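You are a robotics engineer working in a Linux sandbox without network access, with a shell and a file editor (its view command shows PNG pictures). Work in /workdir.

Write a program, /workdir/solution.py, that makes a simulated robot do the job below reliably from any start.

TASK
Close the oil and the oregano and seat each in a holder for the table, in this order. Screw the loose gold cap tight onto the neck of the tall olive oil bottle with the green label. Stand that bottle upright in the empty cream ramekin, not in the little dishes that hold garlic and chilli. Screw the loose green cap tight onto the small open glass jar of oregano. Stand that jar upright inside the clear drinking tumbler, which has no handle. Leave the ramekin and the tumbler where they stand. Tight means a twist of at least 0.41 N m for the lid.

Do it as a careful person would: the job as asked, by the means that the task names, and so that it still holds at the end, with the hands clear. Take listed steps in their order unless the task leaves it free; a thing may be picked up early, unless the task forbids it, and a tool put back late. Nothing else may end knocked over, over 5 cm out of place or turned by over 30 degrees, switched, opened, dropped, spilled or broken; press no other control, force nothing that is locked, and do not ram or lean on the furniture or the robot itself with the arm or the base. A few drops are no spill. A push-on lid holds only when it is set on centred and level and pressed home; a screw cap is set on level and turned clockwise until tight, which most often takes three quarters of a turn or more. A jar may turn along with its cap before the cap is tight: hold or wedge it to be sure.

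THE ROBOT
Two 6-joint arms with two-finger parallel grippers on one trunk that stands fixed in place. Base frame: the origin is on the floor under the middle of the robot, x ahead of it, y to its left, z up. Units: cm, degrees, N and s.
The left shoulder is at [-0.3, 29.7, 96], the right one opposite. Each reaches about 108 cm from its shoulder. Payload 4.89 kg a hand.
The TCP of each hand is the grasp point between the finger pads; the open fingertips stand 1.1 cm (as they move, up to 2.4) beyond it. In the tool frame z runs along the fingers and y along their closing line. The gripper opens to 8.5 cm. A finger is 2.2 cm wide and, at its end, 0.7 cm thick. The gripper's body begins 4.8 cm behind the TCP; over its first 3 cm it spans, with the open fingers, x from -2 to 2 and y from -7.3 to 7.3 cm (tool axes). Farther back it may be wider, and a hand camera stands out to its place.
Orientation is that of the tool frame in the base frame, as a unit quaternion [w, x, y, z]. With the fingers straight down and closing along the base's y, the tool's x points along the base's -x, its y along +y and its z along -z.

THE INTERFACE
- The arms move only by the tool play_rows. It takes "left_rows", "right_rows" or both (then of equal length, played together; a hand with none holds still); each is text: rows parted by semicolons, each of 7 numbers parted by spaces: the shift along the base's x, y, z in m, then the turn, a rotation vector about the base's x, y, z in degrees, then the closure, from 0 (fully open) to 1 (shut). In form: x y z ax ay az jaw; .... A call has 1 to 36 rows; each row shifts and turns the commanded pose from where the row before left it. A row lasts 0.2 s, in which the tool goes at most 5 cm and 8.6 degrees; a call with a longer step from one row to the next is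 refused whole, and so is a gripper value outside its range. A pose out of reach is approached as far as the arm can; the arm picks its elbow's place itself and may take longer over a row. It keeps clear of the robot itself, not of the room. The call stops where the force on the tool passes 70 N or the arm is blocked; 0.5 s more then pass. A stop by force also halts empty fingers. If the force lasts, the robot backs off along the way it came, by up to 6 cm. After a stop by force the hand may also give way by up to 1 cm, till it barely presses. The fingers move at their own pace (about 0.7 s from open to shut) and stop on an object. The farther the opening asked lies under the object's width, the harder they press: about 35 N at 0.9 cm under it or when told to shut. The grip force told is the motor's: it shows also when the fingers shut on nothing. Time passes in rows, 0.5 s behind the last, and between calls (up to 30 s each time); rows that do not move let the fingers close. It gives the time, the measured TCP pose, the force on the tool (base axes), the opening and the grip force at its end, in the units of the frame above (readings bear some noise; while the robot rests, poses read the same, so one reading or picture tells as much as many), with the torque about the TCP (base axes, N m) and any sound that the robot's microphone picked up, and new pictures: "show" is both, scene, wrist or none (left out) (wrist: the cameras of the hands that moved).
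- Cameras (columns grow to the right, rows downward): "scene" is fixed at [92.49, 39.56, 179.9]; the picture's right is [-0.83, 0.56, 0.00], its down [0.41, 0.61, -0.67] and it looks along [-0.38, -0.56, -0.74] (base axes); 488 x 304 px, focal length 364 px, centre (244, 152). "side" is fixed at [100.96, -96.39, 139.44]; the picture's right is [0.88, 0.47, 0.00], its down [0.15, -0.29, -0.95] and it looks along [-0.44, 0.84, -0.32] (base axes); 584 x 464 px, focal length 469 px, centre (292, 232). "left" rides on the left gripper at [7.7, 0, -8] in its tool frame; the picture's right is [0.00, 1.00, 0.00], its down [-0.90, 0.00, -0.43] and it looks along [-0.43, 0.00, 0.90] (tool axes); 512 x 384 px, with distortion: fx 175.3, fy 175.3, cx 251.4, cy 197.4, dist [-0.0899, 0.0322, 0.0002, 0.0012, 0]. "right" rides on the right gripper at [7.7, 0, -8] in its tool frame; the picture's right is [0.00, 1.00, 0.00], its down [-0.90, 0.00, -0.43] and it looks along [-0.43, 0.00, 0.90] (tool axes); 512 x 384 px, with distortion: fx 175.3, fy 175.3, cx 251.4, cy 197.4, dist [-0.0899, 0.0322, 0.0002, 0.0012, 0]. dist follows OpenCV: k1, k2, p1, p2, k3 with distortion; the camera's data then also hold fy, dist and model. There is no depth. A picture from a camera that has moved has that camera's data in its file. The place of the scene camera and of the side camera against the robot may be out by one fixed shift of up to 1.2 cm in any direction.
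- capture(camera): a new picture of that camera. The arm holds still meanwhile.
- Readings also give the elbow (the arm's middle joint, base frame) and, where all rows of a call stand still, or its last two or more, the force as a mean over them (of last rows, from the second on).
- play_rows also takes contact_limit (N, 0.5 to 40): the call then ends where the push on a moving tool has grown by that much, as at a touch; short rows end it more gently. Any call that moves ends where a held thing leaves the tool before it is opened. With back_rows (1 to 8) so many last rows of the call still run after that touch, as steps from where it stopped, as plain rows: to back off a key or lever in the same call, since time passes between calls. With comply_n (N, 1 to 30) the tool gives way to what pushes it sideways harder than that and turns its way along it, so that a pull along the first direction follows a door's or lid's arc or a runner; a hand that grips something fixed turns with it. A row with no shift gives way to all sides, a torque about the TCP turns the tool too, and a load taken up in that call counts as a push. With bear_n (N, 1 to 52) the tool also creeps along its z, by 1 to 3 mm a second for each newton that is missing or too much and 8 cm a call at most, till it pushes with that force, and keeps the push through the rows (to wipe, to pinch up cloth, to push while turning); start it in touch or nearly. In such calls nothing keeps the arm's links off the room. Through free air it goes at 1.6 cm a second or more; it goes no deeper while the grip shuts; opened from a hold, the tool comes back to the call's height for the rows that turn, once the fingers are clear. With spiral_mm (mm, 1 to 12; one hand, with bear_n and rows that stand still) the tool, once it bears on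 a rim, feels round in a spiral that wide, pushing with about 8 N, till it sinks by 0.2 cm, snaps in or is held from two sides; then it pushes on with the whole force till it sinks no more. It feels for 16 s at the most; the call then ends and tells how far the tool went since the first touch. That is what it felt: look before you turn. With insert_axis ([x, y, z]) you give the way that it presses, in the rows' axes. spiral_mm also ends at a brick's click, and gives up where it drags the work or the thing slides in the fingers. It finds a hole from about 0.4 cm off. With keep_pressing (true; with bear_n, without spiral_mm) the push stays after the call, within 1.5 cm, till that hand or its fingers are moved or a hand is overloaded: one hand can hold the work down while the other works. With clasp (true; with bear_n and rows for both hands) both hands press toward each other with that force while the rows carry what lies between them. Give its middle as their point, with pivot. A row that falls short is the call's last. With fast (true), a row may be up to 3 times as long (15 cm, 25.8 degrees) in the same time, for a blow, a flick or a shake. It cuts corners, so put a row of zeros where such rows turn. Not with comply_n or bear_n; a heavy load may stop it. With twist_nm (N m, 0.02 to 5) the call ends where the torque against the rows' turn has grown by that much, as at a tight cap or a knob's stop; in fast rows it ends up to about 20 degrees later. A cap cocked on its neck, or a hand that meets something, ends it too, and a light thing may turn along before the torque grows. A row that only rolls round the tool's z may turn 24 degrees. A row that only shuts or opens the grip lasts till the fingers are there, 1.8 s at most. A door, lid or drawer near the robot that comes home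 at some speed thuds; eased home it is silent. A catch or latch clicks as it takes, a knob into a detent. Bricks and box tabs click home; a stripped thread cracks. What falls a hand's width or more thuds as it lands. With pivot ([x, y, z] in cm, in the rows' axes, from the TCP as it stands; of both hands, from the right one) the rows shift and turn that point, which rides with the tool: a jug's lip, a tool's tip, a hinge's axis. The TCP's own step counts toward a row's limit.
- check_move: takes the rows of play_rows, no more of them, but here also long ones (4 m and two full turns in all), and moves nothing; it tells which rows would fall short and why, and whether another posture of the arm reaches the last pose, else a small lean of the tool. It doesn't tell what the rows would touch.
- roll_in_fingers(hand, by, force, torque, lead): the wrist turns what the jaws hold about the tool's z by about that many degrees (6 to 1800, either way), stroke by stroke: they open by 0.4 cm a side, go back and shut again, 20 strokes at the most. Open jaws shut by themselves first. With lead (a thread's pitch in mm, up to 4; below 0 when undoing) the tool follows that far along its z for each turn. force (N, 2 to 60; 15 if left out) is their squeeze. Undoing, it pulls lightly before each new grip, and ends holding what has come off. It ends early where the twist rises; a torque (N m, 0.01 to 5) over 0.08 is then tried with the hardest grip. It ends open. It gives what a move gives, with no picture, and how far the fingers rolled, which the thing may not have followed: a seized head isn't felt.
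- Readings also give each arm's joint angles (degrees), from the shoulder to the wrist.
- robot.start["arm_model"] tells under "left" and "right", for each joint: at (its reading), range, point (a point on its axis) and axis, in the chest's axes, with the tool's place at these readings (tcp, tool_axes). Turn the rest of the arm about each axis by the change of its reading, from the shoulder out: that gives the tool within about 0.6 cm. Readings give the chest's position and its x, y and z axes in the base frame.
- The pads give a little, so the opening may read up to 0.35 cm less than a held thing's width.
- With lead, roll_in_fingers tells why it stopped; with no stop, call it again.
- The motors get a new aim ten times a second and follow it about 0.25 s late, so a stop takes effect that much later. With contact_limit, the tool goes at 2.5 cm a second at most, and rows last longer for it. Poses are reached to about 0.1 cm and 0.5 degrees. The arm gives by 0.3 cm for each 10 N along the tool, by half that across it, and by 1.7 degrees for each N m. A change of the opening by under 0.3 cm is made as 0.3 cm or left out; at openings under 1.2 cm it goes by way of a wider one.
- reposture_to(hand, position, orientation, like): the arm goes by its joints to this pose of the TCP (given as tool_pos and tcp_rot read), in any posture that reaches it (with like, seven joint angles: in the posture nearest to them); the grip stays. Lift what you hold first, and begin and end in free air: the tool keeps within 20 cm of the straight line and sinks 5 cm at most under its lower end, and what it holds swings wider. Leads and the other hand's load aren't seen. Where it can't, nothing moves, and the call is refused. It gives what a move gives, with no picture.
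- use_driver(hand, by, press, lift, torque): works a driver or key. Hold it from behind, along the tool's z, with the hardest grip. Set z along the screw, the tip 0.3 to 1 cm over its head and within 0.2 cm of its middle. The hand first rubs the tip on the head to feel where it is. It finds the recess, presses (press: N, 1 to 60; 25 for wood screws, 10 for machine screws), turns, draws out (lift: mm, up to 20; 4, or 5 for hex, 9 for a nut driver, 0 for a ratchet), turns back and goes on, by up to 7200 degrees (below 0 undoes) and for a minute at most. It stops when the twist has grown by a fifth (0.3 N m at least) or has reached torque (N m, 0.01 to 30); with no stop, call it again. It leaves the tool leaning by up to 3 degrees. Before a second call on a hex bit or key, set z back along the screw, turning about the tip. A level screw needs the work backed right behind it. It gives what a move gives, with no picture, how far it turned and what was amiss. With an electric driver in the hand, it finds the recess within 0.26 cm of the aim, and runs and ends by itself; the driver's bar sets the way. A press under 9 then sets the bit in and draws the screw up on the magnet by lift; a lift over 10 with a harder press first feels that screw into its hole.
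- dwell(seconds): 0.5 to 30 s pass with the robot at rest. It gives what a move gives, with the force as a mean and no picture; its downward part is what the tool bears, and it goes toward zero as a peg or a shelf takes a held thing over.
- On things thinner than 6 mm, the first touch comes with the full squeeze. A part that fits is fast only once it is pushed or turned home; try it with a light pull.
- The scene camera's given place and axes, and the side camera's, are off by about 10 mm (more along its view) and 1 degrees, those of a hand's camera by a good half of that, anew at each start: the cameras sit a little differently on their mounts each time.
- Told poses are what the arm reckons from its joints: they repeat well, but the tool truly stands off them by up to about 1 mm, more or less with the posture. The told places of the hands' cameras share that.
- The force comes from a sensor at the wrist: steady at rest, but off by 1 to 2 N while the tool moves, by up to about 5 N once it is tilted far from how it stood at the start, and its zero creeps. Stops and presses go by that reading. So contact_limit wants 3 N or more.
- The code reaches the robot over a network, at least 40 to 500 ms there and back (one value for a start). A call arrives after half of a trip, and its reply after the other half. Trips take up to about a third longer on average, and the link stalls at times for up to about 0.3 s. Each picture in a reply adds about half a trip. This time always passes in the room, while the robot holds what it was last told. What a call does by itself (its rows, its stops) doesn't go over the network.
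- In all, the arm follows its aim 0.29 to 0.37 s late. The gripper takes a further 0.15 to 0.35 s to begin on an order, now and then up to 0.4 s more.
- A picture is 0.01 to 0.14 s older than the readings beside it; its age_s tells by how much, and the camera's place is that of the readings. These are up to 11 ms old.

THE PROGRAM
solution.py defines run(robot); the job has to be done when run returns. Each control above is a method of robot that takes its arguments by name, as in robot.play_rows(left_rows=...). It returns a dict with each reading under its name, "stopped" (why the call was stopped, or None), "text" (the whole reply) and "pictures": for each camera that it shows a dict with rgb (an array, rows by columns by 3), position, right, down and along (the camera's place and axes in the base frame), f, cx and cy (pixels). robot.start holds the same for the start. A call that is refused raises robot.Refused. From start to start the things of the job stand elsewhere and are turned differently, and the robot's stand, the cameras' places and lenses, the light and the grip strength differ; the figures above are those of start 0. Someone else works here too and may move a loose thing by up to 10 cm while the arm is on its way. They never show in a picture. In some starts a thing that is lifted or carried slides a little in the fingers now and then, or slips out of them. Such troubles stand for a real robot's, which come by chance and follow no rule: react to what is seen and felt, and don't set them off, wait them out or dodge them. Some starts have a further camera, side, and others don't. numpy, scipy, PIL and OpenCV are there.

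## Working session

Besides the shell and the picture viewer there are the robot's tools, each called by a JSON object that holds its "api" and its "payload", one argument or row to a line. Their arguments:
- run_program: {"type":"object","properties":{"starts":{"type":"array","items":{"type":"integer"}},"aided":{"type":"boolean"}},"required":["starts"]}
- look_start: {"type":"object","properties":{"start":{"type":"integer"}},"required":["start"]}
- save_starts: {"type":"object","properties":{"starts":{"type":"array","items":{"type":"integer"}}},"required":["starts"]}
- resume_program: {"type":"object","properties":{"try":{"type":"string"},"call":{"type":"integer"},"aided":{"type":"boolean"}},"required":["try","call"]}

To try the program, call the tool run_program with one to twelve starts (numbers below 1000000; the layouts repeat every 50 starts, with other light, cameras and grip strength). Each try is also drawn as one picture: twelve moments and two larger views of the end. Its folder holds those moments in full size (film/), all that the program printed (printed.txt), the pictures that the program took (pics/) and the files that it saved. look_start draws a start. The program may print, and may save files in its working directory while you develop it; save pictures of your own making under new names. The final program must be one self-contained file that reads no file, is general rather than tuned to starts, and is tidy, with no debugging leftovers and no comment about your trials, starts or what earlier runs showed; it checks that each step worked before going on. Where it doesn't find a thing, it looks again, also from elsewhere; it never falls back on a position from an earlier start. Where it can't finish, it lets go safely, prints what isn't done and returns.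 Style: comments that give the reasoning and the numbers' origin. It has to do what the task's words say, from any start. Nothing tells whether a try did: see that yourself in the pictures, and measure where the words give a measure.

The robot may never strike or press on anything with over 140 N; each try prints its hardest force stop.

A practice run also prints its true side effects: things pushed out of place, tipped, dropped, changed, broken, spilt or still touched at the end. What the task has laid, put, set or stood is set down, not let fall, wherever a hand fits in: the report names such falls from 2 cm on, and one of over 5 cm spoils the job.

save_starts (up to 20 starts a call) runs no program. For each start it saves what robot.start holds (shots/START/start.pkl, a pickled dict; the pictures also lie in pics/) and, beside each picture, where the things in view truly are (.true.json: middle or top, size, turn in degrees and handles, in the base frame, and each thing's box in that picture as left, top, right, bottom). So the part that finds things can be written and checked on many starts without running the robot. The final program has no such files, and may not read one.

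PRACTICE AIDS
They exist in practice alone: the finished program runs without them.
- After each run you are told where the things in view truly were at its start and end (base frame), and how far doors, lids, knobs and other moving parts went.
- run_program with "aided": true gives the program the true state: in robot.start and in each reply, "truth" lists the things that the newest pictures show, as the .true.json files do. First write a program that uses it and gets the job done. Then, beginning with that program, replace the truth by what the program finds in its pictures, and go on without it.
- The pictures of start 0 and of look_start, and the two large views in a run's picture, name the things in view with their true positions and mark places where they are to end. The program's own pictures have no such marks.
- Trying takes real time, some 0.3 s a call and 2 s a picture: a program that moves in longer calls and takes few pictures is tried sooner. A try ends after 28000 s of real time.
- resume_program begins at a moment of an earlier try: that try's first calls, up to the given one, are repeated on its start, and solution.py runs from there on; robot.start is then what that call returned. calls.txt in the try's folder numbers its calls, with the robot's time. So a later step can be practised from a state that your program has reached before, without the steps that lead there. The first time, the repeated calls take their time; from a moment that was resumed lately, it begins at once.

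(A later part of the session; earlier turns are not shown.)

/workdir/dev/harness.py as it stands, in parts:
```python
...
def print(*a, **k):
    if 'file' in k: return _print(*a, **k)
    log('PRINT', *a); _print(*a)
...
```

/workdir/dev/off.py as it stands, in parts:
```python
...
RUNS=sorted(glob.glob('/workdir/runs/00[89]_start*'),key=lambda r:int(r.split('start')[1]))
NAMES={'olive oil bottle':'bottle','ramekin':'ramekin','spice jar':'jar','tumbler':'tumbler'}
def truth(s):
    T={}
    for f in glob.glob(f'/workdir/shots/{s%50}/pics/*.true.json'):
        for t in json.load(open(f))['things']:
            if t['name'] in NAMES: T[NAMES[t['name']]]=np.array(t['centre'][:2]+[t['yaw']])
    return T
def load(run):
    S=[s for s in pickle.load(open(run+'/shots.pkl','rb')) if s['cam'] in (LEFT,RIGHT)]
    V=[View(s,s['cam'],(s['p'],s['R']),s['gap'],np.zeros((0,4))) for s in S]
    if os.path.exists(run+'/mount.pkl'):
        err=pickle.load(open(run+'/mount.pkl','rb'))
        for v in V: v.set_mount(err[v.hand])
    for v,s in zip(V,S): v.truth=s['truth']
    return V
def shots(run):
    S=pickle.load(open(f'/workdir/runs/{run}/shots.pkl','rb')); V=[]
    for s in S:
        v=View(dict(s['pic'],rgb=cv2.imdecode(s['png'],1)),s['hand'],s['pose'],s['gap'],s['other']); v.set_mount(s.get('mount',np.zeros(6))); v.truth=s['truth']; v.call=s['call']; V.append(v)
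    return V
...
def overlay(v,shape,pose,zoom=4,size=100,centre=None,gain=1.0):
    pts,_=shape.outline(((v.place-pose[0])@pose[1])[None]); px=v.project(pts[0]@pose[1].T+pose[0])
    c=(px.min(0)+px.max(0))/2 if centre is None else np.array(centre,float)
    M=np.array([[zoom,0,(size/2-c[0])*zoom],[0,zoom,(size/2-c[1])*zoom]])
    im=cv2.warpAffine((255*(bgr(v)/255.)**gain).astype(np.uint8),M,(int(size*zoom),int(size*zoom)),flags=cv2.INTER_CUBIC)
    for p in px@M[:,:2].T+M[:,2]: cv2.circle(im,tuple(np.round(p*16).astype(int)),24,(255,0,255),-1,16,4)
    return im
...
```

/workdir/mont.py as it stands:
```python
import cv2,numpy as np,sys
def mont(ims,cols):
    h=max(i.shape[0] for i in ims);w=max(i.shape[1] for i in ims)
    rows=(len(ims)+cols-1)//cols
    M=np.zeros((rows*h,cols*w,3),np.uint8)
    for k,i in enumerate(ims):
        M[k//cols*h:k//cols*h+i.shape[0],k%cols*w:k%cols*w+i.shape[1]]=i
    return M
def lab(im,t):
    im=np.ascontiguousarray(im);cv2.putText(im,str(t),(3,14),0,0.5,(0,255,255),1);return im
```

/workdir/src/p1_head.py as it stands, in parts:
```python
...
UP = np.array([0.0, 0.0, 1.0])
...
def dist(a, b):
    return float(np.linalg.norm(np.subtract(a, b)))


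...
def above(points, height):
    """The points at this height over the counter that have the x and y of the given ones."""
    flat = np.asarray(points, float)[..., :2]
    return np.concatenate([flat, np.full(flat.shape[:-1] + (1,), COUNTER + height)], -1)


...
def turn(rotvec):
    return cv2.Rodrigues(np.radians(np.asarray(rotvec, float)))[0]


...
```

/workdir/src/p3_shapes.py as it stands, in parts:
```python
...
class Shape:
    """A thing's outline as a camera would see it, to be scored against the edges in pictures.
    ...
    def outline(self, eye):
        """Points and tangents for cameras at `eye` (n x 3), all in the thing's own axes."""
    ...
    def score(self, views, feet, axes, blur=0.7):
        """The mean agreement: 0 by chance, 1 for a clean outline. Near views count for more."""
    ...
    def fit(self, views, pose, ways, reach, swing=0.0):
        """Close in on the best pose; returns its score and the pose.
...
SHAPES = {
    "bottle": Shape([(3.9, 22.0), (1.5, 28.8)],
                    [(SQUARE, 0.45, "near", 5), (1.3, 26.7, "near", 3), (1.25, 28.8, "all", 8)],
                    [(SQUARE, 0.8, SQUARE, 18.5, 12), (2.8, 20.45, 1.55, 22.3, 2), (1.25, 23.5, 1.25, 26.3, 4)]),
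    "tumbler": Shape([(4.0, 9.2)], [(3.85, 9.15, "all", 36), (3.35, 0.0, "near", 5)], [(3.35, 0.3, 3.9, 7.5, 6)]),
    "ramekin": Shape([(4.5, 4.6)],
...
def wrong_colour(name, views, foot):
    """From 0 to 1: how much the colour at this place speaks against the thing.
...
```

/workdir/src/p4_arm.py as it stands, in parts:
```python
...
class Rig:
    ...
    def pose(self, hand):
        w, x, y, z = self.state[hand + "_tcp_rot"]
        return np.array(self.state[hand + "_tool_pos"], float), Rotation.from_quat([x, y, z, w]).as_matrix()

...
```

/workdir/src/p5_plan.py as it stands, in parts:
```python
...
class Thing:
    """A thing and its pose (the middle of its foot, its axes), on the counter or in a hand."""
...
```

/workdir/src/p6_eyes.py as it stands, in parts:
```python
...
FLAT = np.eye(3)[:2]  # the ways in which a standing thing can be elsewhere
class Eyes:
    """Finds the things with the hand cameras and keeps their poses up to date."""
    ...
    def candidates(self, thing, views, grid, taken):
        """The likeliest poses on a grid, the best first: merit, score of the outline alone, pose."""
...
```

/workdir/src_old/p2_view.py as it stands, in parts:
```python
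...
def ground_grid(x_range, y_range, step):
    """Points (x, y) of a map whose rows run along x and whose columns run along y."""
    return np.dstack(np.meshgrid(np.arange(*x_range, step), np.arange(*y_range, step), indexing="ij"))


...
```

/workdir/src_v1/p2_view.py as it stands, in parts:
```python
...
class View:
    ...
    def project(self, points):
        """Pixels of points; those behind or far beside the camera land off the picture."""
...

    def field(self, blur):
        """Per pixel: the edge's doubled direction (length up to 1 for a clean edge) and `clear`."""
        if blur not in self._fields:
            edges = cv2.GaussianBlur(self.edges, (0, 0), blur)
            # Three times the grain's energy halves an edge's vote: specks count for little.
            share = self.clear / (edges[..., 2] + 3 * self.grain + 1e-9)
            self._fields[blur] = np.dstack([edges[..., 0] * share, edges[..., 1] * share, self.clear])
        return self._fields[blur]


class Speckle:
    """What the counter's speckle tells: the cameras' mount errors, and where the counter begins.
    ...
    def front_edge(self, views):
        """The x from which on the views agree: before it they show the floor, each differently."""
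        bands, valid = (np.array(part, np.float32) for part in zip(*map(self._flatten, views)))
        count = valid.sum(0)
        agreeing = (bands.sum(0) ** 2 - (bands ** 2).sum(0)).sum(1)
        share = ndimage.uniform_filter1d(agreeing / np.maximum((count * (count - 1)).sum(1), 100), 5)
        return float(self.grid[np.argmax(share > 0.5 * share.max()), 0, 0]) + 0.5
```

```bash
cd /workdir && for s in 2 3 4; do echo "== $s"; grep -B9 -A1 "PRINT Trouble" runs/013_start$s/log.txt | cut -c1-200; grep '!!' runs/013_start$s/log.txt; done; grep -h "caught\|side force\|rolled (" runs/013_start[02346]/log.txt | cut -c1-60 | awk '/side force/{sub(/.*side force/,"");printf "%s",$0;next}{print}'
```

```text
== 2
  32.8     candidates bottle survey 0.79 0.79 [69.  10.3] | 0.44 0.44 [67.2  8.5] err [-0.06  0.2   0.  ] tilt 0.0/0 yaw -0
  32.8     candidates tumbler survey 0.70 0.70 [ 77.  -26.5] | 0.39 0.39 [83.2 21.8] err [-0.04  0.26  0.  ] tilt 0.0/0
  32.8     candidates ramekin survey 0.67 0.67 [86.2 21.6] | 0.18 0.58 [ 98.3 -32.9] err [-0.4   0.16  0.  ] tilt 0.0/0
  32.8     candidates green cap survey 0.76 0.76 [ 74.8 -14.9] | 0.15 0.35 [96.6 60.8] err [-0.22  0.08  0.  ] tilt 0.0/0 (old)
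  32.8     candidates gold cap survey 0.33 0.33 [ 95.3 -32.8] | 0.31 0.31 [ 99.3 -10.8] err [ 22.34 -32.78   0.  ] tilt 0.0/0 (old)
  32.8     candidates jar survey 0.58 0.58 [ 67.5 -24.5] | 0.24 0.24 [ 66.2 -20.4] err [-0.22  0.1   0.  ] tilt 0.0/0
  55.6     candidates gold cap [12, 13] 0.18 0.18 [101.6 -45.4] | 0.10 0.30 [107. -22.] err [ 28.65 -45.4    0.  ] tilt 0.0/0 (old)
  70.8     candidates gold cap [14, 15, 16] 0.29 0.33 [107.4 -22. ] | 0.22 0.26 [ 98.6 -32.9] err [ 34.44 -22.     0.  ] tilt 0.0/0 (old)
  79.7     candidates gold cap [17, 18] 0.33 0.37 [107.4 -21.6] | 0.21 0.21 [ 95.7 -34.1] err [ 34.45 -21.58   0.  ] tilt 0.0/0 (old)
  79.7 PRINT Trouble in screwing the gold cap onto the bottle: the gold cap is not where it was seen.
  79.7 > let_go (call 34)
== 3
  25.4     candidates bottle survey 0.62 0.62 [76.   0.8] | 0.45 0.45 [ 62.8 -56.9] err [0.04 0.08 0.  ] tilt 0.0/0 yaw -5
  25.4     candidates tumbler survey 0.62 0.62 [ 64.1 -30.8] | 0.29 0.29 [74.9 42.1] err [0.06 0.28 0.  ] tilt 0.0/0
  25.4     candidates ramekin survey 0.73 0.73 [77.1 45.1] | 0.25 0.27 [98.2 35.9] err [-0.08  0.08  0.  ] tilt 0.0/0
  25.4     candidates green cap survey 0.72 0.72 [ 70.  -10.1] | 0.22 0.62 [68.  5.] err [ 0.02 -0.1   0.  ] tilt 0.0/0 (old)
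  25.4     candidates gold cap survey 0.70 0.70 [68.   5.1] | 0.29 0.29 [94.8 -5.8] err [0.04 0.1  0.  ] tilt 0.0/0 (old)
  25.4     candidates jar survey 0.32 0.32 [ 62.2 -55.5] | 0.32 0.32 [82.   9.4] err [-19.76 -64.94   0.  ] tilt 0.0/0
  44.1     candidates jar [12, 13] 0.26 0.26 [ 55.1 -50.4] | 0.24 0.24 [ 56.2 -60.7] err [-26.94 -59.82   0.  ] tilt 0.0/0
  55.2     candidates jar [14, 15, 16] 0.29 0.29 [ 55.  -68.9] | 0.23 0.23 [ 61.8 -51.6] err [-27.05 -78.26   0.  ] tilt 0.0/0
  61.8     candidates jar [17, 18] 0.34 0.34 [ 54.8 -58.5] | 0.31 0.31 [ 54.1 -52.2] err [-27.22 -67.86   0.  ] tilt 0.0/0
  61.8 PRINT Trouble in screwing the gold cap onto the bottle: the jar is not where it was seen.
  61.8 > let_go (call 34)
--
 278.3 > tighten gold cap bottle (call 120)
 286.5 > roll 720 0.55 (call 125)
 315.4   call 126 roll_in_fingers STOP the twist at the wrist rose to the torque asked for
 315.4   call 126 roll_in_fingers ['fingers rolled: 272.0', 'strokes: 4']
 315.4     rolled (272.0, True)
 319.1   call 128 play_rows STOP stopped in row 6 (right hand): the force on the tool changed by as much as was asked; the commanded pose now l
 322.6 > stand bottle ramekin (call 130)
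 325.6 > set_down bottle (call 131)
 329.7   call 133 play_rows STOP stopped in row 2 (left hand): the force on the tool changed by as much as was asked; the commanded pose now li
 329.7 PRINT Trouble in standing the bottle in the ramekin: the left hand was stopped: stopped in row 2 (left hand): the force on the tool changed by as much as was asked; the commanded pose now lies 
 329.7 > let_go (call 133)
== 4
 187.6     insert gold cap  [ 75.91 -23.82 118.86] err [ 0.01 -0.02 -0.04] tilt 0.2/0 gap 3.20 F [0.2, -0.1, 1.0] T [0.22, 0.02, 0.07]
 189.2 > tighten gold cap bottle (call 74)
 196.6 > roll 720 0.55 (call 78)
 225.2   call 79 roll_in_fingers STOP the twist at the wrist rose to the torque asked for
 225.2   call 79 roll_in_fingers ['fingers rolled: 257.0', 'strokes: 4']
 225.2     rolled (257.0, True)
 229.0   call 81 play_rows STOP stopped in row 5 (right hand): the force on the tool changed by as much as was asked; the commanded pose now l
 232.4 > stand bottle ramekin (call 83)
 235.4 > set_down bottle (call 84)
 236.8 PRINT Trouble in standing the bottle in the ramekin: there is no free way for the left hand.
 236.8 > let_go (call 85)
 [0.0, 0.0, 0.0] [-0.1, 0.1, -1.2] [-0.1, -0.3, -1.5] 214.2     caught gold cap False [ 75.27 -21.91 120.05] err 
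 [0.3, -4.3, -1.5] [2.1, 0.2, -0.2] [1.3, 0.1, -0.6] 227.9     caught gold cap True [ 75.2  -21.96 118.71] err [
 269.7     rolled (268.0, True)
 [-0.9, -5.2, -2.2] [1.9, 2.4, -2.5] [0.2, 0.9, 0.0] 466.6     caught green cap True [ 72.49 -11.46 100.56] err 
 507.4     rolled (281.0, True)
 [-1.9, 1.1, -0.2] [-1.5, 1.7, -0.3] [-1.7, 1.1, -0.4] 309.1     caught gold cap False [ 70.7  -37.52 120.24] err 
 [-9.9, 5.3, 0.9] [-3.3, 5.6, -0.3] [-2.7, 2.8, -0.4] 326.7     caught gold cap True [ 70.51 -37.45 118.97] err [
 366.0     rolled (261.0, True)
 [-0.4, -0.1, 0.0] [-0.3, 0.2, 0.1] [-0.3, 0.3, 0.2] 577.9     caught green cap False [ 67.8  -24.48 101.47] err
 [1.8, -5.0, 4.9] [7.8, 0.4, 2.0] [5.9, -0.1, 0.7] 603.4     caught green cap True [ 67.68 -24.56 100.24] err 
 645.3     rolled (266.0, True)
 [-0.2, -1.3, -0.5] [-0.4, 0.0, -0.6] [0.0, -0.1, -0.5] 258.6     caught gold cap False [ 74.47 -18.97 119.75] err 
 [-1.0, -1.9, -2.9] [1.6, 2.5, -1.0] [0.8, 2.7, 0.0] 276.5     caught gold cap True [ 74.55 -18.94 118.52] err [
 315.4     rolled (272.0, True)
 [-1.9, -4.6, -0.7] [1.3, 2.1, -2.3] [1.3, 1.7, -2.7] 608.7     caught green cap True [ 76.08   4.81 100.29] err 
 649.1     rolled (276.0, True)
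 [-1.0, -3.9, -0.8] [0.5, 0.5, 1.1] [0.2, -0.1, 1.0] 187.6     caught gold cap True [ 75.91 -23.82 118.86] err [
 225.2     rolled (257.0, True)
 [-0.5, -0.4, 0.6] [-0.6, -0.2, 0.7] [-0.7, -0.5, 0.9] 504.0     caught green cap False [ 80.7  -12.29 101.58] err
 [-2.3, -5.9, -1.5] [3.6, 0.1, -2.1] [0.2, -0.2, 1.1] 513.8     caught green cap True [ 80.66 -12.33 100.47] err 
 550.9     rolled (299.0, True)
 [0.1, -1.5, -0.4] [0.6, -0.6, -0.2] [0.4, -1.2, -0.3] 216.0     caught gold cap False [ 65.37 -29.87 120.4 ] err 
 [-4.7, -2.7, -0.5] [-0.7, 0.9, 0.0] [-0.8, 1.2, 0.6] 228.8     caught gold cap True [ 65.32 -29.94 118.99] err [
 268.8     rolled (262.0, True)
 [-0.4, 0.7, 0.2] [-0.3, 1.0, -0.2] [0.3, 0.2, 0.1] 461.2     caught green cap False [ 67.6  -19.78 101.51] err
 [-6.6, -0.1, -0.5] [-0.9, 5.2, -1.4] [-2.4, 3.6, -2.1] 474.6     caught green cap True [ 67.45 -19.74 100.31] err 
 515.2     rolled (277.0, True)
```

```bash
cd /workdir && cat > dev/t10.py <<'E'
exec(open('/workdir/dev/off.py').read())
rows=[]
for run,name,xy in (('013_start2','gold cap',(73,0)),('013_start3','jar',(82,9.4))):
    V=shots(run)[:12]; pose=(above(xy,0),np.eye(3)); ims=[]
    print(name, SHAPES[name].fit(V,pose,FLAT,0.6)[0], [round(float(SHAPES[name].score([v],*pose,1.4)[0]),2) for v in V], wrong_colour(name,V,pose[0]))
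    for v in V:
        if dist(v.place,pose[0])<62: ims.append(overlay(v,SHAPES[name],pose,zoom=2.5,size=70))
    ims=(ims+[ims[0]*0]*9)[:9]; rows.append(np.hstack(ims))
cv2.imwrite('v/a.png',np.vstack(rows))
E
python dev/t10.py
```

```text
gold cap 0.4821427843102395 [0.57, 0.6, 0.0, 0.53, -0.05, 0.6, 0.09, 0.31, 0.06, 0.33, 0.05, 0.44] 0.7463993070743522
jar 0.3192573752456526 [0.18, 0.01, 0.0, 0.11, 0.55, 0.2, 0.58, 0.0, 0.31, 0.02, 0.07, 0.01] 0.0
```

View /workdir/v/a.png

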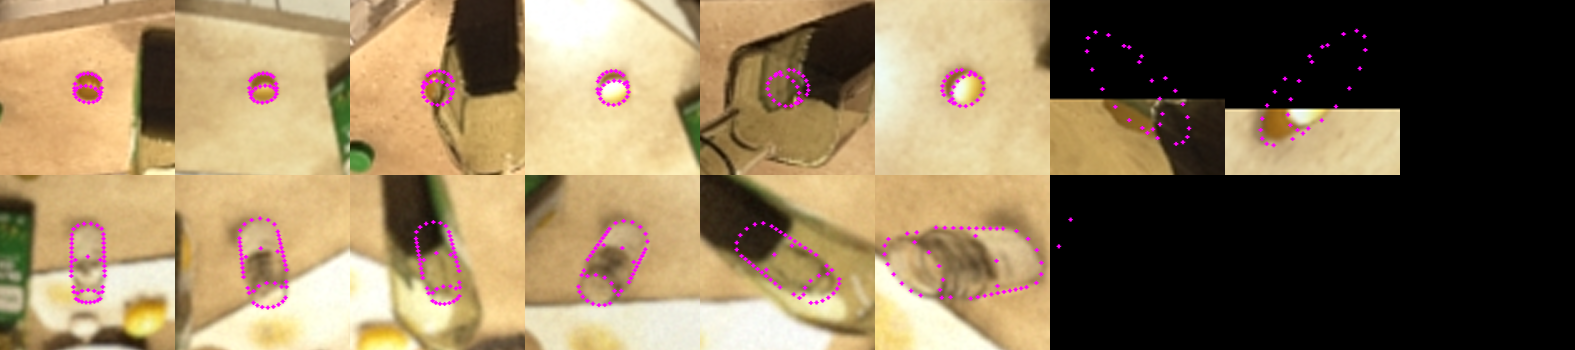

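```bash
cd /workdir && cat dev/t3.py | head -40; ls runs/008_start1 runs/009_start0
```

```text
exec(open('/workdir/dev/off.py').read())
ims=[]
for r in RUNS[::2]:
    V=load(r)[:12];S=Speckle();t=time.time();S.start(V);old=pickle.load(open(r+'/mount.pkl','rb'))
    print(r[-8:],len(S.matches),round(time.time()-t,1),S.error[LEFT]-old[LEFT],S.error[RIGHT]-old[RIGHT])
    b=S.bare(V); im=cv2.applyColorMap(np.uint8(np.clip(b*600,0,255))[::-1,::-1],cv2.COLORMAP_JET)
    ims.append(lab(cv2.resize(im,None,fx=.75,fy=.75),r[-8:]))
cv2.imwrite('v/a.png',mont(ims,3))
runs/008_start1:
calls.txt
film
film.png
mount.pkl
pics
printed.txt
shots.pkl
solution.py

runs/009_start0:
calls.txt
film
film.png
mount.pkl
pics
printed.txt
shots.pkl
solution.py
```

```bash
cd /workdir && python - <<'E'
def sub(f,a,b):
    s=open(f).read(); assert s.count(a)==1,(f,a,s.count(a)); open(f,'w').write(s.replace(a,b))
sub('src/p2_view.py','    def field(self, blur):','''    def hide(self, shape, pose):
        """Leave out the part of the picture that a thing covers."""
        foot, axes = pose
        points, _ = shape.outline(((self.place - foot) @ axes)[None])
        cv2.fillConvexPoly(self.clear, cv2.convexHull(self.project(points[0] @ axes.T + foot).astype(np.int32)), 0)
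        self._fields = {}

    def field(self, blur):''')
E
cat > dev/t11.py <<'E'
exec(open('/workdir/dev/off.py').read())
part=int(sys.argv[1]); hide=int(sys.argv[2]); Q=float(sys.argv[3]) if len(sys.argv)>3 else 50
def nm(t):
    if t['name']=='lid': return 'gold cap' if min(t['size'][:2])<3.6 else 'green cap'
    return NAMES.get(t['name'])
sets=[(r,) for r in RUNS]+[(r,) for r in sorted(glob.glob('/workdir/runs/01[3-9]_start*')) if os.path.exists(r+'/log.txt')]
for (r,) in sets[part::2]:
    if '/00' in r:
        V=load(r)[:12]; T={nm(t):t['centre'] for v in V for t in v.truth if nm(t)}
    else:
        V=shots(r.split('/')[-1]); T={}
        for v in V[::-1][-16:]: T.update({n:t['centre'] for n,t in v.truth.items()})
        V=V[:12]
    edge=Speckle().front_edge(V); grid=ground_grid((edge,edge+40),(-62,62),0.5); taken=[]; out=[]
    E=Eyes(None,None,None)
    for n in SHAPES:
        th=Thing(n,None); f=E.candidates(th,V,grid,taken); taken.append((f[0][2][0],th.shape.radius))
        if hide and n=='bottle':
            for v in V: v.hide(th.shape,f[0][2])
        e=dist(f[0][2][0][:2],T[n][:2]) if n in T else -1
        out.append(f"{f[0][0]:.2f}/{f[1][0]:.2f}{'?' if e<0 else 'X' if e>1 else ' '}")
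    print(r[-10:].rjust(12),*out,flush=True)
E
for h in 0 1; do python dev/t11.py 0 $h > v/s0.txt & python dev/t11.py 1 $h > v/s1.txt; wait; cat v/s0.txt v/s1.txt | sort > v/h$h.txt; done; paste v/h0.txt <(cut -c23- v/h1.txt)
```

```text
  008_start1 0.70/0.46  0.66/0.42  0.77/0.30  0.80/0.29  0.73/0.27  0.55/0.25 	  0.66/0.42  0.77/0.30  0.80/0.29  0.73/0.26  0.55/0.25 
  008_start2 0.77/0.37  0.70/0.39  0.68/0.19  0.76/0.15  0.35/0.32  0.58/0.26 	  0.70/0.42  0.71/0.19  0.76/0.25  0.67/0.32  0.58/0.43 
  008_start3 0.61/0.44  0.60/0.30  0.74/0.22  0.72/0.23  0.69/0.29  0.35/0.32 	  0.60/0.30  0.74/0.22  0.72/0.23  0.69/0.29  0.45/0.32 
  008_start4 0.71/0.36  0.75/0.41  0.75/0.28  0.40/0.29  0.73/0.29  0.42/0.25 	  0.75/0.42  0.76/0.30  0.59/0.30  0.74/0.29  0.47/0.26 
  008_start5 0.74/0.40  0.67/0.40  0.76/0.28  0.83/0.28  0.75/0.25  0.52/0.27 	  0.67/0.40  0.76/0.28  0.83/0.28  0.75/0.25  0.52/0.27 
  008_start6 0.78/0.48  0.70/0.36  0.74/0.28  0.74/0.12  0.51/0.28  0.63/0.32 	  0.70/0.37  0.78/0.28  0.75/0.27  0.71/0.31  0.63/0.32 
  008_start7 0.77/0.43  0.65/0.37  0.77/0.23  0.79/0.23  0.72/0.30  0.49/0.30 	  0.65/0.40  0.77/0.23  0.79/0.23  0.72/0.30  0.54/0.30 
  008_start8 0.73/0.35  0.69/0.32  0.77/0.23  0.76/0.22  0.70/0.27  0.41/0.26 	  0.69/0.32  0.77/0.23  0.76/0.22  0.70/0.27  0.43/0.21 
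  008_start9 0.68/0.38  0.66/0.32  0.81/0.25  0.81/0.22  0.64/0.21  0.56/0.28 	  0.66/0.32  0.81/0.25  0.81/0.22  0.64/0.28  0.56/0.25 
  009_start0 0.71/0.29  0.65/0.37  0.73/0.28  0.81/0.28  0.71/0.27  0.62/0.25 	  0.65/0.38  0.73/0.28  0.81/0.28  0.71/0.26  0.62/0.21 
  013_start0 0.69/0.29  0.65/0.27  0.70/0.28  0.81/0.28  0.46/0.28  0.62/0.23 	  0.65/0.29  0.70/0.28  0.81/0.28  0.46/0.28  0.62/0.31 
  013_start2 0.79/0.44  0.70/0.39  0.67/0.18  0.76/0.15  0.33/0.31X 0.58/0.24 	  0.70/0.43  0.70/0.18  0.76/0.24  0.65/0.33  0.58/0.47 
  013_start3 0.62/0.45  0.62/0.29  0.73/0.25  0.72/0.22  0.70/0.29  0.32/0.32X	  0.62/0.29  0.73/0.25  0.72/0.22  0.70/0.29  0.43/0.32 
  013_start4 0.72/0.38  0.76/0.34  0.73/0.30  0.62/0.27  0.73/0.28  0.46/0.27 	  0.76/0.35  0.75/0.30  0.60/0.29  0.74/0.32  0.48/0.29 
  013_start5 0.75/0.44  0.68/0.35  0.74/0.28  0.82/0.28  0.74/0.21  0.52/0.27 	  0.68/0.35  0.74/0.28  0.82/0.28  0.74/0.32  0.52/0.27 
  013_start6 0.78/0.48  0.72/0.33  0.72/0.28  0.74/0.10  0.49/0.28  0.66/0.32 	  0.72/0.34  0.77/0.28  0.75/0.27  0.72/0.28  0.66/0.33 
  08_start10 0.75/0.34  0.75/0.39  0.77/0.31  0.81/0.26  0.71/0.30  0.63/0.25 	  0.75/0.40  0.79/0.31  0.81/0.26  0.71/0.30  0.63/0.25 
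  08_start11 0.78/0.37  0.61/0.38  0.83/0.28  0.76/0.30  0.74/0.26  0.39/0.25 	  0.61/0.40  0.83/0.28  0.76/0.30  0.74/0.29  0.39/0.28 
  08_start12 0.66/0.23  0.51/0.30  0.81/0.27  0.72/0.30  0.73/0.35  0.45/0.29 	  0.51/0.30  0.81/0.27  0.76/0.30  0.73/0.35  0.46/0.29 
  09_start14 0.78/0.43  0.65/0.38  0.80/0.27  0.75/0.14  0.28/0.27X 0.39/0.31 	  0.65/0.39  0.84/0.27  0.82/0.29  0.75/0.28  0.39/0.31 
  09_start17 0.77/0.41  0.78/0.26  0.75/0.30  0.42/0.12  0.57/0.27  0.43/0.23 	  0.81/0.26  0.76/0.30  0.80/0.29  0.74/0.27  0.46/0.36 
  09_start21 0.76/0.49  0.53/0.43  0.77/0.38  0.74/0.29  0.73/0.25  0.51/0.29 	  0.53/0.43  0.77/0.38  0.74/0.29  0.73/0.25  0.51/0.29 
  09_start22 0.73/0.43  0.69/0.42  0.75/0.26  0.77/0.29  0.71/0.29  0.52/0.33 	  0.69/0.44  0.75/0.26  0.77/0.29  0.71/0.29  0.52/0.33 
  09_start24 0.70/0.23  0.49/0.42  0.76/0.18  0.67/0.25  0.70/0.33  0.38/0.26 	  0.56/0.42  0.76/0.18  0.73/0.25  0.70/0.34  0.40/0.24 
  09_start26 0.73/0.33  0.75/0.35  0.79/0.29  0.81/0.28  0.75/0.27  0.67/0.24 	  0.75/0.35  0.79/0.29  0.81/0.28  0.75/0.32  0.67/0.24 
  09_start30 0.69/0.46  0.70/0.45  0.76/0.25  0.77/0.20  0.69/0.31  0.32/0.28X	  0.70/0.46  0.78/0.25  0.77/0.20  0.69/0.36  0.32/0.29X
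  09_start32 0.68/0.42  0.66/0.44  0.74/0.22  0.73/0.26  0.71/0.30  0.36/0.27 	  0.66/0.44  0.74/0.22  0.73/0.26  0.71/0.32  0.36/0.27 
  09_start35 0.73/0.44  0.59/0.40  0.76/0.28  0.81/0.18  0.66/0.27  0.50/0.24 	  0.59/0.42  0.80/0.28  0.81/0.26  0.74/0.27  0.53/0.25 
  09_start37 0.70/0.35  0.62/0.42  0.78/0.29  0.78/0.30  0.74/0.24  0.50/0.24 	  0.62/0.42  0.78/0.29  0.78/0.30  0.74/0.27  0.52/0.25 
  09_start39 0.75/0.44  0.74/0.30  0.66/0.29  0.70/0.28  0.73/0.29  0.52/0.31 	  0.74/0.32  0.66/0.29  0.70/0.28  0.73/0.29  0.52/0.31 
```

```bash
cd /workdir && cat > dev/t10.py <<'E'
exec(open('/workdir/dev/off.py').read())
rows=[]
for s in (30,32,14,11,24):
    r=[r for r in RUNS if r.endswith(f'start{s}')][0]
    V=load(r)[:12]; T=truth(s); name='jar'; pose=(above(T['jar'],0),np.eye(3)); ims=[]
    for v in V: v.hide(SHAPES['bottle'],(above(T['bottle'],0),turn(UP*T['bottle'][2])))
    edge=Speckle().front_edge(V); grid=ground_grid((edge,edge+40),(-62,62),0.5)
    f=Eyes(None,None,None).candidates(Thing('jar',None),V,grid,[(above(T[n],0),SHAPES[n].radius) for n in ('bottle','tumbler','ramekin')])
    print(s,edge,T['jar'],[(round(m,2),p[0][:2]) for m,_,p in f], round(SHAPES[name].fit(V,pose,FLAT,0.6)[0],2), [round(float(SHAPES[name].score([v],*pose)[0]),2) for v in V])
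    for v in V:
        if dist(v.place,pose[0])<62 and np.abs(v.project(pose[0]+5*UP)-[256,192]).max()<220: ims.append(overlay(v,Shape([(2,10)],SHAPES[name].rings[:2],[]),pose,zoom=2.5,size=70))
    ims=(ims+[ims[0]*0]*9)[:8]; rows.append(np.hstack(ims))
cv2.imwrite('v/a.png',np.vstack(rows))
E
python dev/t10.py
```

```text
30 59.70000000000019 [ 93.2 -19.9 101. ] [(0.32, array([ 62.38, -55.42])), (0.29, array([ 93.26, -19.98])), (0.26, array([ 69.7 , -10.22])), (0.24, array([61.9 , 46.18]))] 0.29 [0.09, 0.13, 0.22, 0.26, 0.06, 0.31, 0.0, 0.38, 0.0, 0.25, 0.0, 0.18]
32 59.90000000000019 [ 85.6 -29.8 172. ] [(0.36, array([ 85.54, -29.92])), (0.27, array([ 62.1 , -55.78])), (0.26, array([96.  , 21.88])), (0.25, array([ 69.82, -10.42]))] 0.36 [0.24, 0.18, 0.01, 0.45, 0.3, 0.32, 0.0, 0.32, 0.0, 0.33, 0.0, 0.24]
14 59.90000000000019 [ 84.9 -18.3 144. ] [(0.39, array([ 85.08, -18.3 ])), (0.31, array([ 62.16, -55.7 ])), (0.29, array([61.96,  8.24])), (0.27, array([ 69.86, -10.32]))] 0.39 [0.14, 0.13, 0.26, 0.38, 0.27, 0.52, 0.0, 0.48, 0.0, 0.45, 0.0, 0.19]
11 59.90000000000019 [ 83.3  -1.8 -49. ] [(0.39, array([83.26, -1.84])), (0.23, array([61.9, 45.1])), (0.22, array([ 62.2 , -50.84])), (0.18, array([82.58, 35.98]))] 0.39 [0.16, 0.06, 0.49, 0.35, 0.56, 0.46, 0.27, 0.54, 0.29, 0.15, 0.17, 0.17]
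24 65.50000000000027 [ 94.8 -24.8 100. ] [(0.4, array([ 94.62, -24.96])), (0.32, array([72.9 , -0.54])), (0.26, array([ 80.32, -10.24])), (0.23, array([83.36, -7.52]))] 0.4 [0.0, 0.17, 0.07, 0.39, 0.3, 0.48, 0.0, 0.41, 0.0, 0.38, 0.0, 0.2]
```

View /workdir/v/a.png

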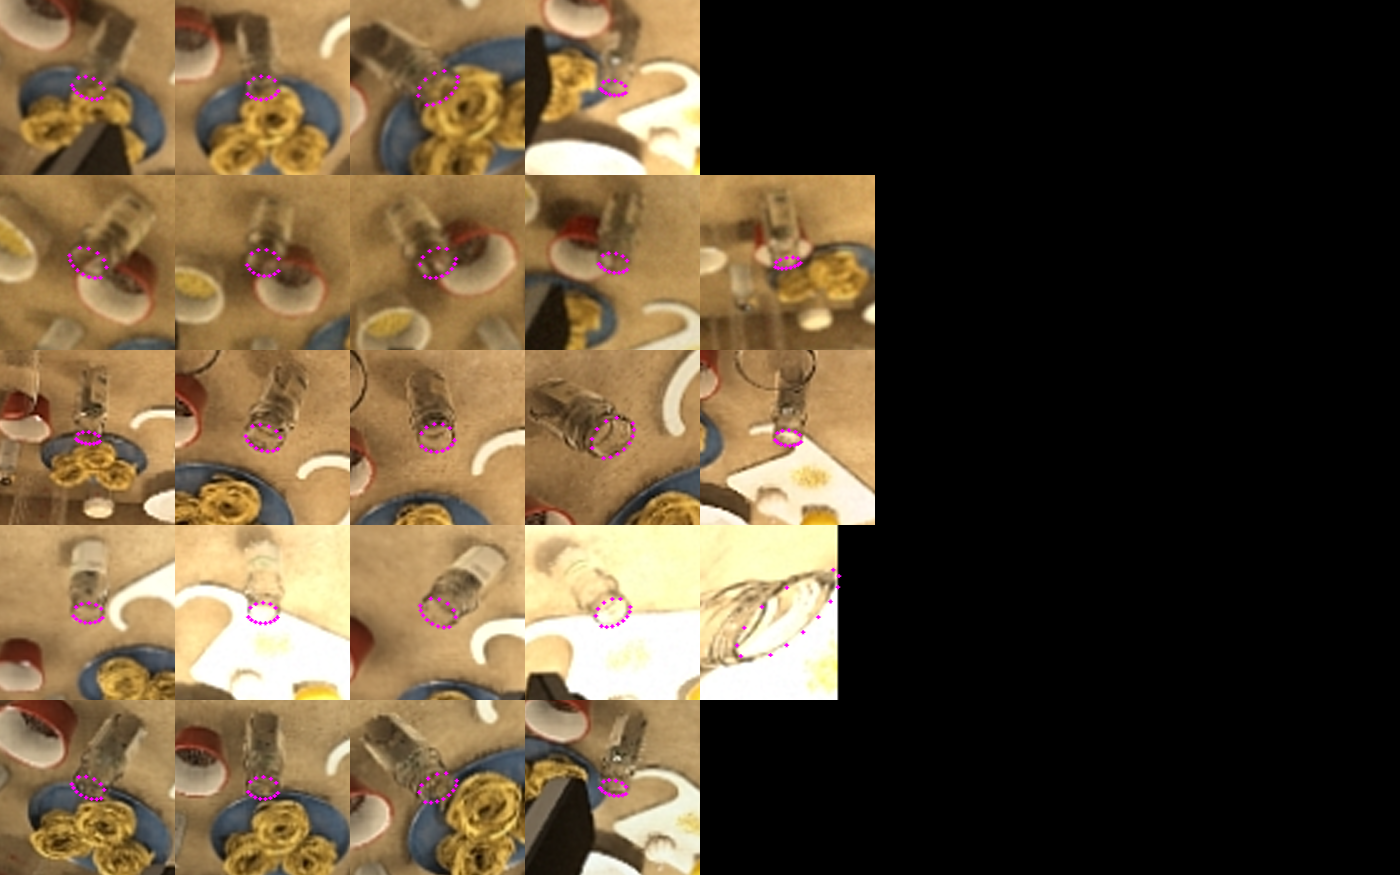

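```bash
cd /workdir && grep -A4 "PRINT Trouble in standing" runs/013_start3/log.txt | cut -c1-220; grep -B16 "PRINT Trouble in standing" runs/013_start3/log.txt | grep "bottle" | cut -c1-200 | head; echo; grep -v "survey 0\|side force" runs/013_start4/log.txt | cut -c1-190 | sed -n '2,8p;28,48p'; cat dev/fake.py dev/t6.py
```

```text
 329.7 PRINT Trouble in standing the bottle in the ramekin: the left hand was stopped: stopped in row 2 (left hand): the force on the tool changed by as much as was asked; the commanded pose now lies on the row's line, a
 329.7 > let_go (call 133)
 330.8     lower bottle 1.009983349374636 [ 76.22 -17.34  92.41] err [-0.04  0.    1.01] tilt 0.3/0 yaw -2 gap 6.12 F [3.0, 0.6, -3.3] T [-0.41, -0.52, -0.07]
 330.8 > release bottle (call 134)
 339.7 > survey (call 137)
 278.3 > tighten gold cap bottle (call 120)
 322.6 > stand bottle ramekin (call 130)
 325.6 > set_down bottle (call 131)
 329.7 PRINT Trouble in standing the bottle in the ramekin: the left hand was stopped: stopped in row 2 (left hand): the force on the tool changed by as much as was asked; the commanded pose now lies 

  47.4     candidates jar [12, 13] 0.68 0.68 [ 81.1 -12.3] | 0.31 0.31 [ 72.  -15.2] err [ 0.27 -0.11  0.  ] tilt 0.0/0
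  51.4 > take bottle [ 75.8 -23.5  91.4] (call 25)
  60.2     candidates bottle [14, 15] 0.76 0.76 [70.8  1.6] | 0.36 0.36 [63.2  5.8] err [-0.07 -0.03  0.  ] tilt 0.0/0 yaw 2
  62.9     confirm bottle [14, 15, 16] score 0.77 True [70.83  1.57 91.4 ] err [-0.07 -0.03  0.  ] tilt 0.0/0 yaw 3  
  73.3     shut_on bottle  [70.83  1.57 91.4 ] err [-0.07 -0.03  0.  ] tilt 0.0/0 yaw 3 gap 6.19 
  73.3 > set_down bottle (call 36)
  92.2     carry bottle  [ 75.8  -23.44  92.28] err [-0.09 -0.01 -0.02] tilt 0.1/0 yaw 4 gap 6.16 F [-1.1, 0.5, -7.8] T [-0.2, -0.27, -0.02]
 225.2   call 79 roll_in_fingers STOP the twist at the wrist rose to the torque asked for
 225.2   call 79 roll_in_fingers ['fingers rolled: 257.0', 'strokes: 4']
 225.2     rolled (257.0, True)
 229.0   call 81 play_rows STOP stopped in row 5 (right hand): the force on the tool changed by as much as was asked; the commanded pose now l
 232.4 > stand bottle ramekin (call 83)
 235.4 > set_down bottle (call 84)
 236.8 PRINT Trouble in standing the bottle in the ramekin: there is no free way for the left hand.
 236.8 > let_go (call 85)
 251.3     lower bottle 0.00023927384552280273 [ 76.03 -23.85  91.4 ] err [ 0.07 -0.08  0.  ] tilt 0.2/1 yaw -1 gap 6.12 F [-1.7, 0.9, -4.6] T [-0.17, -0.27, 0.0]
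 251.3 > release bottle (call 88)
 260.5 > survey (call 91)
 313.8     candidates jar [35, 36] 0.57 0.57 [ 80.7 -12.3] | 0.33 0.33 [ 85.  -13.1] err [-0.06 -0.07  0.  ] tilt 0.0/0
 317.4 > stand bottle ramekin (call 117)
 317.4 > take bottle (call 117)
 326.4     candidates bottle [37, 38] 0.62 0.62 [ 75.9 -23.7] | 0.28 0.28 [ 78.4 -24.4] err [ 0.01 -0.02  0.  ] tilt 0.0/0 yaw 5
 329.1     confirm bottle [37, 38, 39] score 0.63 True [ 75.91 -23.72  91.4 ] err [ 0.01 -0.02  0.  ] tilt 0.0/0 yaw 5  
 339.7     shut_on bottle  [ 75.91 -23.71  91.4 ] err [ 0.01 -0.01  0.  ] tilt 0.0/0 yaw 4 gap 6.34 
 339.7 > set_down bottle (call 128)
 368.7     carry bottle  [70.04 14.06 92.28] err [-0.    0.02 -0.02] tilt 0.2/0 yaw 4 gap 6.26 F [-0.9, -0.3, -7.7] T [-0.12, -0.29, 0.03]
 370.6     lower bottle -0.019925247439687155 [70.08 14.05 91.38] err [-0.04  0.01 -0.02] tilt 0.2/0 yaw 4 gap 6.26 F [-0.6, 0.3, -6.2] T [-0.15, -0.38, -0.03]
 370.6 > release bottle (call 131)
exec(open('/workdir/dev/off.py').read())
ST=pickle.load(open('/workdir/shots/0/start.pkl','rb'))
class FakeRobot:
    class Refused(Exception): pass
    start=ST
def offsets():
    O={}
    for s in range(40):
        if os.path.exists(f'/workdir/v/off{s}.pkl'): O[s]=pickle.load(open(f'/workdir/v/off{s}.pkl','rb'))
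    return O
def layout(s,off=None):
    T=truth(s); off=offsets()[s] if off is None else off
    L={n:(above(T[n],0),turn(UP*T[n][2]) if n=='bottle' else np.eye(3)) for n in T}
    L['gold cap']=(above(off+[63,0],0),np.eye(3)); L['green cap']=(above(off+[65,-15],0),np.eye(3))
    return L,55+off[0],[above(off+[89.5,-45],0),above(off+[88.5,-33],0)]
class Sim:
    """kinematic stand-in: poses follow the rows; fingers stop on known widths"""
    class Refused(Exception): pass
    def __init__(s):
        s.start=dict(ST); s.arms={h:Arm(ST,h) for h in (LEFT,RIGHT)}; s.q={h:s.arms[h].zero.copy() for h in s.arms}
        s.pose={h:s.arms[h].chain(s.q[h])[0] for h in s.arms}; s.gap={LEFT:8.5,RIGHT:8.5}; s.t=0;s.n=0;s.pics=0;s.job=None;s.start.update(s.rep())
    def rep(s,stopped=None,**k):
        r={'stopped':stopped,**k}; s.n+=1
        for h in s.arms:
            x,y,z,w=Rotation.from_matrix(s.pose[h][1]).as_quat()
            r.update({h+'_tool_pos':s.pose[h][0],h+'_tcp_rot':[w,x,y,z],h+'_joint angles':np.insert(s.q[h],2,0),h+'_finger_gap':s.gap[h],h+'_force':[0,0,0],h+'_wrist_torque':[0,0,0],h+'_gripper_force':0})
        return r
    def play_rows(s,contact_limit=None,**k):
        for h in s.arms:
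            if h+'_rows' not in k: continue
            rows=np.array([[float(v) for v in r.split()] for r in k[h+'_rows'].split(';')]); assert len(rows)<=36
            s.t+=.2*len(rows)+.5
            held=[t for t in s.job.things.values() if t.hand==h]
            for r in rows:
                assert np.linalg.norm(r[:3])<=.05 and np.linalg.norm(r[3:6])<=8.6,r
                p=(s.pose[h][0]+100*r[:3],turn(r[3:6])@s.pose[h][1]); q=s.arms[h].solve(p,s.q[h])
                if q is None: return s.rep('out of reach')
                s.pose[h],s.q[h]=p,q; s.gap[h]=8.5*(1-r[6])
                for t in [t for ts in s.job.sets for t in ts]:
                    if t.name not in s.job.things and s.job.things[{'gold cap':'bottle','green cap':'jar'}[t.name]].tight: continue
                    if t.hand==h: s.gap[h]=max(s.gap[h],t.grip.width)
                    elif t.local:
                        for g in [D[t.name] for D in ((HOLD,HOIST) if t.tight else (HOLD,MOVE)) if t.name in D]:
                            if g.hand==h and dist(t.at(g.height),p[0])<2.5: s.gap[h]=max(s.gap[h],g.width)
                if contact_limit==8: return s.rep('touch')
                if contact_limit==4 and held:
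                    f=held[0].pose_with(p)[0]; z=0
                    for t in s.job.things.values():
                        if t is not held[0] and dist(t.foot[:2],f[:2])<.5: z={'ramekin':.8,'tumbler':1.3,'bottle':27.5,'jar':8.9}[t.name]
                    if r[2]<0 and f[2]<COUNTER+z+.15 or r[2]>0: return s.rep('touch')
        return s.rep()
    def reposture_to(s,hand,position,orientation,like):
        s.q[hand]=np.array(like)[Arm.JOINTS]; s.pose[hand]=s.arms[hand].chain(s.q[hand])[0]; return s.rep()
    def roll_in_fingers(s,**k): return s.rep('torque',**{'fingers rolled':260})
def simulate(L,edge,D,verbose=False):
    sim=Sim(); job=Job(sim); sim.job=job; E=job.eyes
    def look(h): sim.pics+=1
    job.rig.capture=look;E.look=look
    def survey():
        E._sweep(); job.planner.edge=edge; job.planner.dishes=D
        for n,t in job.things.items():
            if t.local is None: t.put(L[n])
    E.survey=survey;E.seek=lambda t,v:0.;E.confirm=lambda t,v,r=0:True;E.aim=lambda t,v:None
    Shape.fit=lambda s,views,pose,*a,**k:(1,pose)
    if verbose:
        mv=job.rig.move
        def move(h,*poses,**k): print('   ',h,[(p[0].round(0).tolist(),round(bearing(p[1][:,2] if h==LEFT else -p[1][:,0])),round(slant(-p[1]))) for p in poses]); return mv(h,*poses,**k)
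        job.rig.move=move
    sd=job.hands.set_down
    def set_down(t,pl): print(f'[{t.name} {t.foot[:2].round()}>{pl[0][:2].round()}]',end=' '); return sd(t,pl)
    job.hands.set_down=set_down
    job.ATTEMPTS=1; lw=job.hands.lower
    def lower(t,f):
        if t.name.endswith('cap') and f[2]<COUNTER+.1: print(f'(wait {f[:2].round()})',end=' ')
        return lw(t,f)
    job.hands.lower=lower
    job.do(); return sim
exec(open('/workdir/dev/fake.py').read())
for s in ([int(a) for a in sys.argv[1].split(',')] if sys.argv[1][0]!='%' else list(offsets())[int(sys.argv[1][1])::2]):
    t=time.time(); print(s,end=' '); sim=simulate(*layout(s),len(sys.argv)==3); print(f'    calls {sim.n} pics {sim.pics} t {sim.t:.0f} cpu {time.time()-t:.0f};',flush=True)
```

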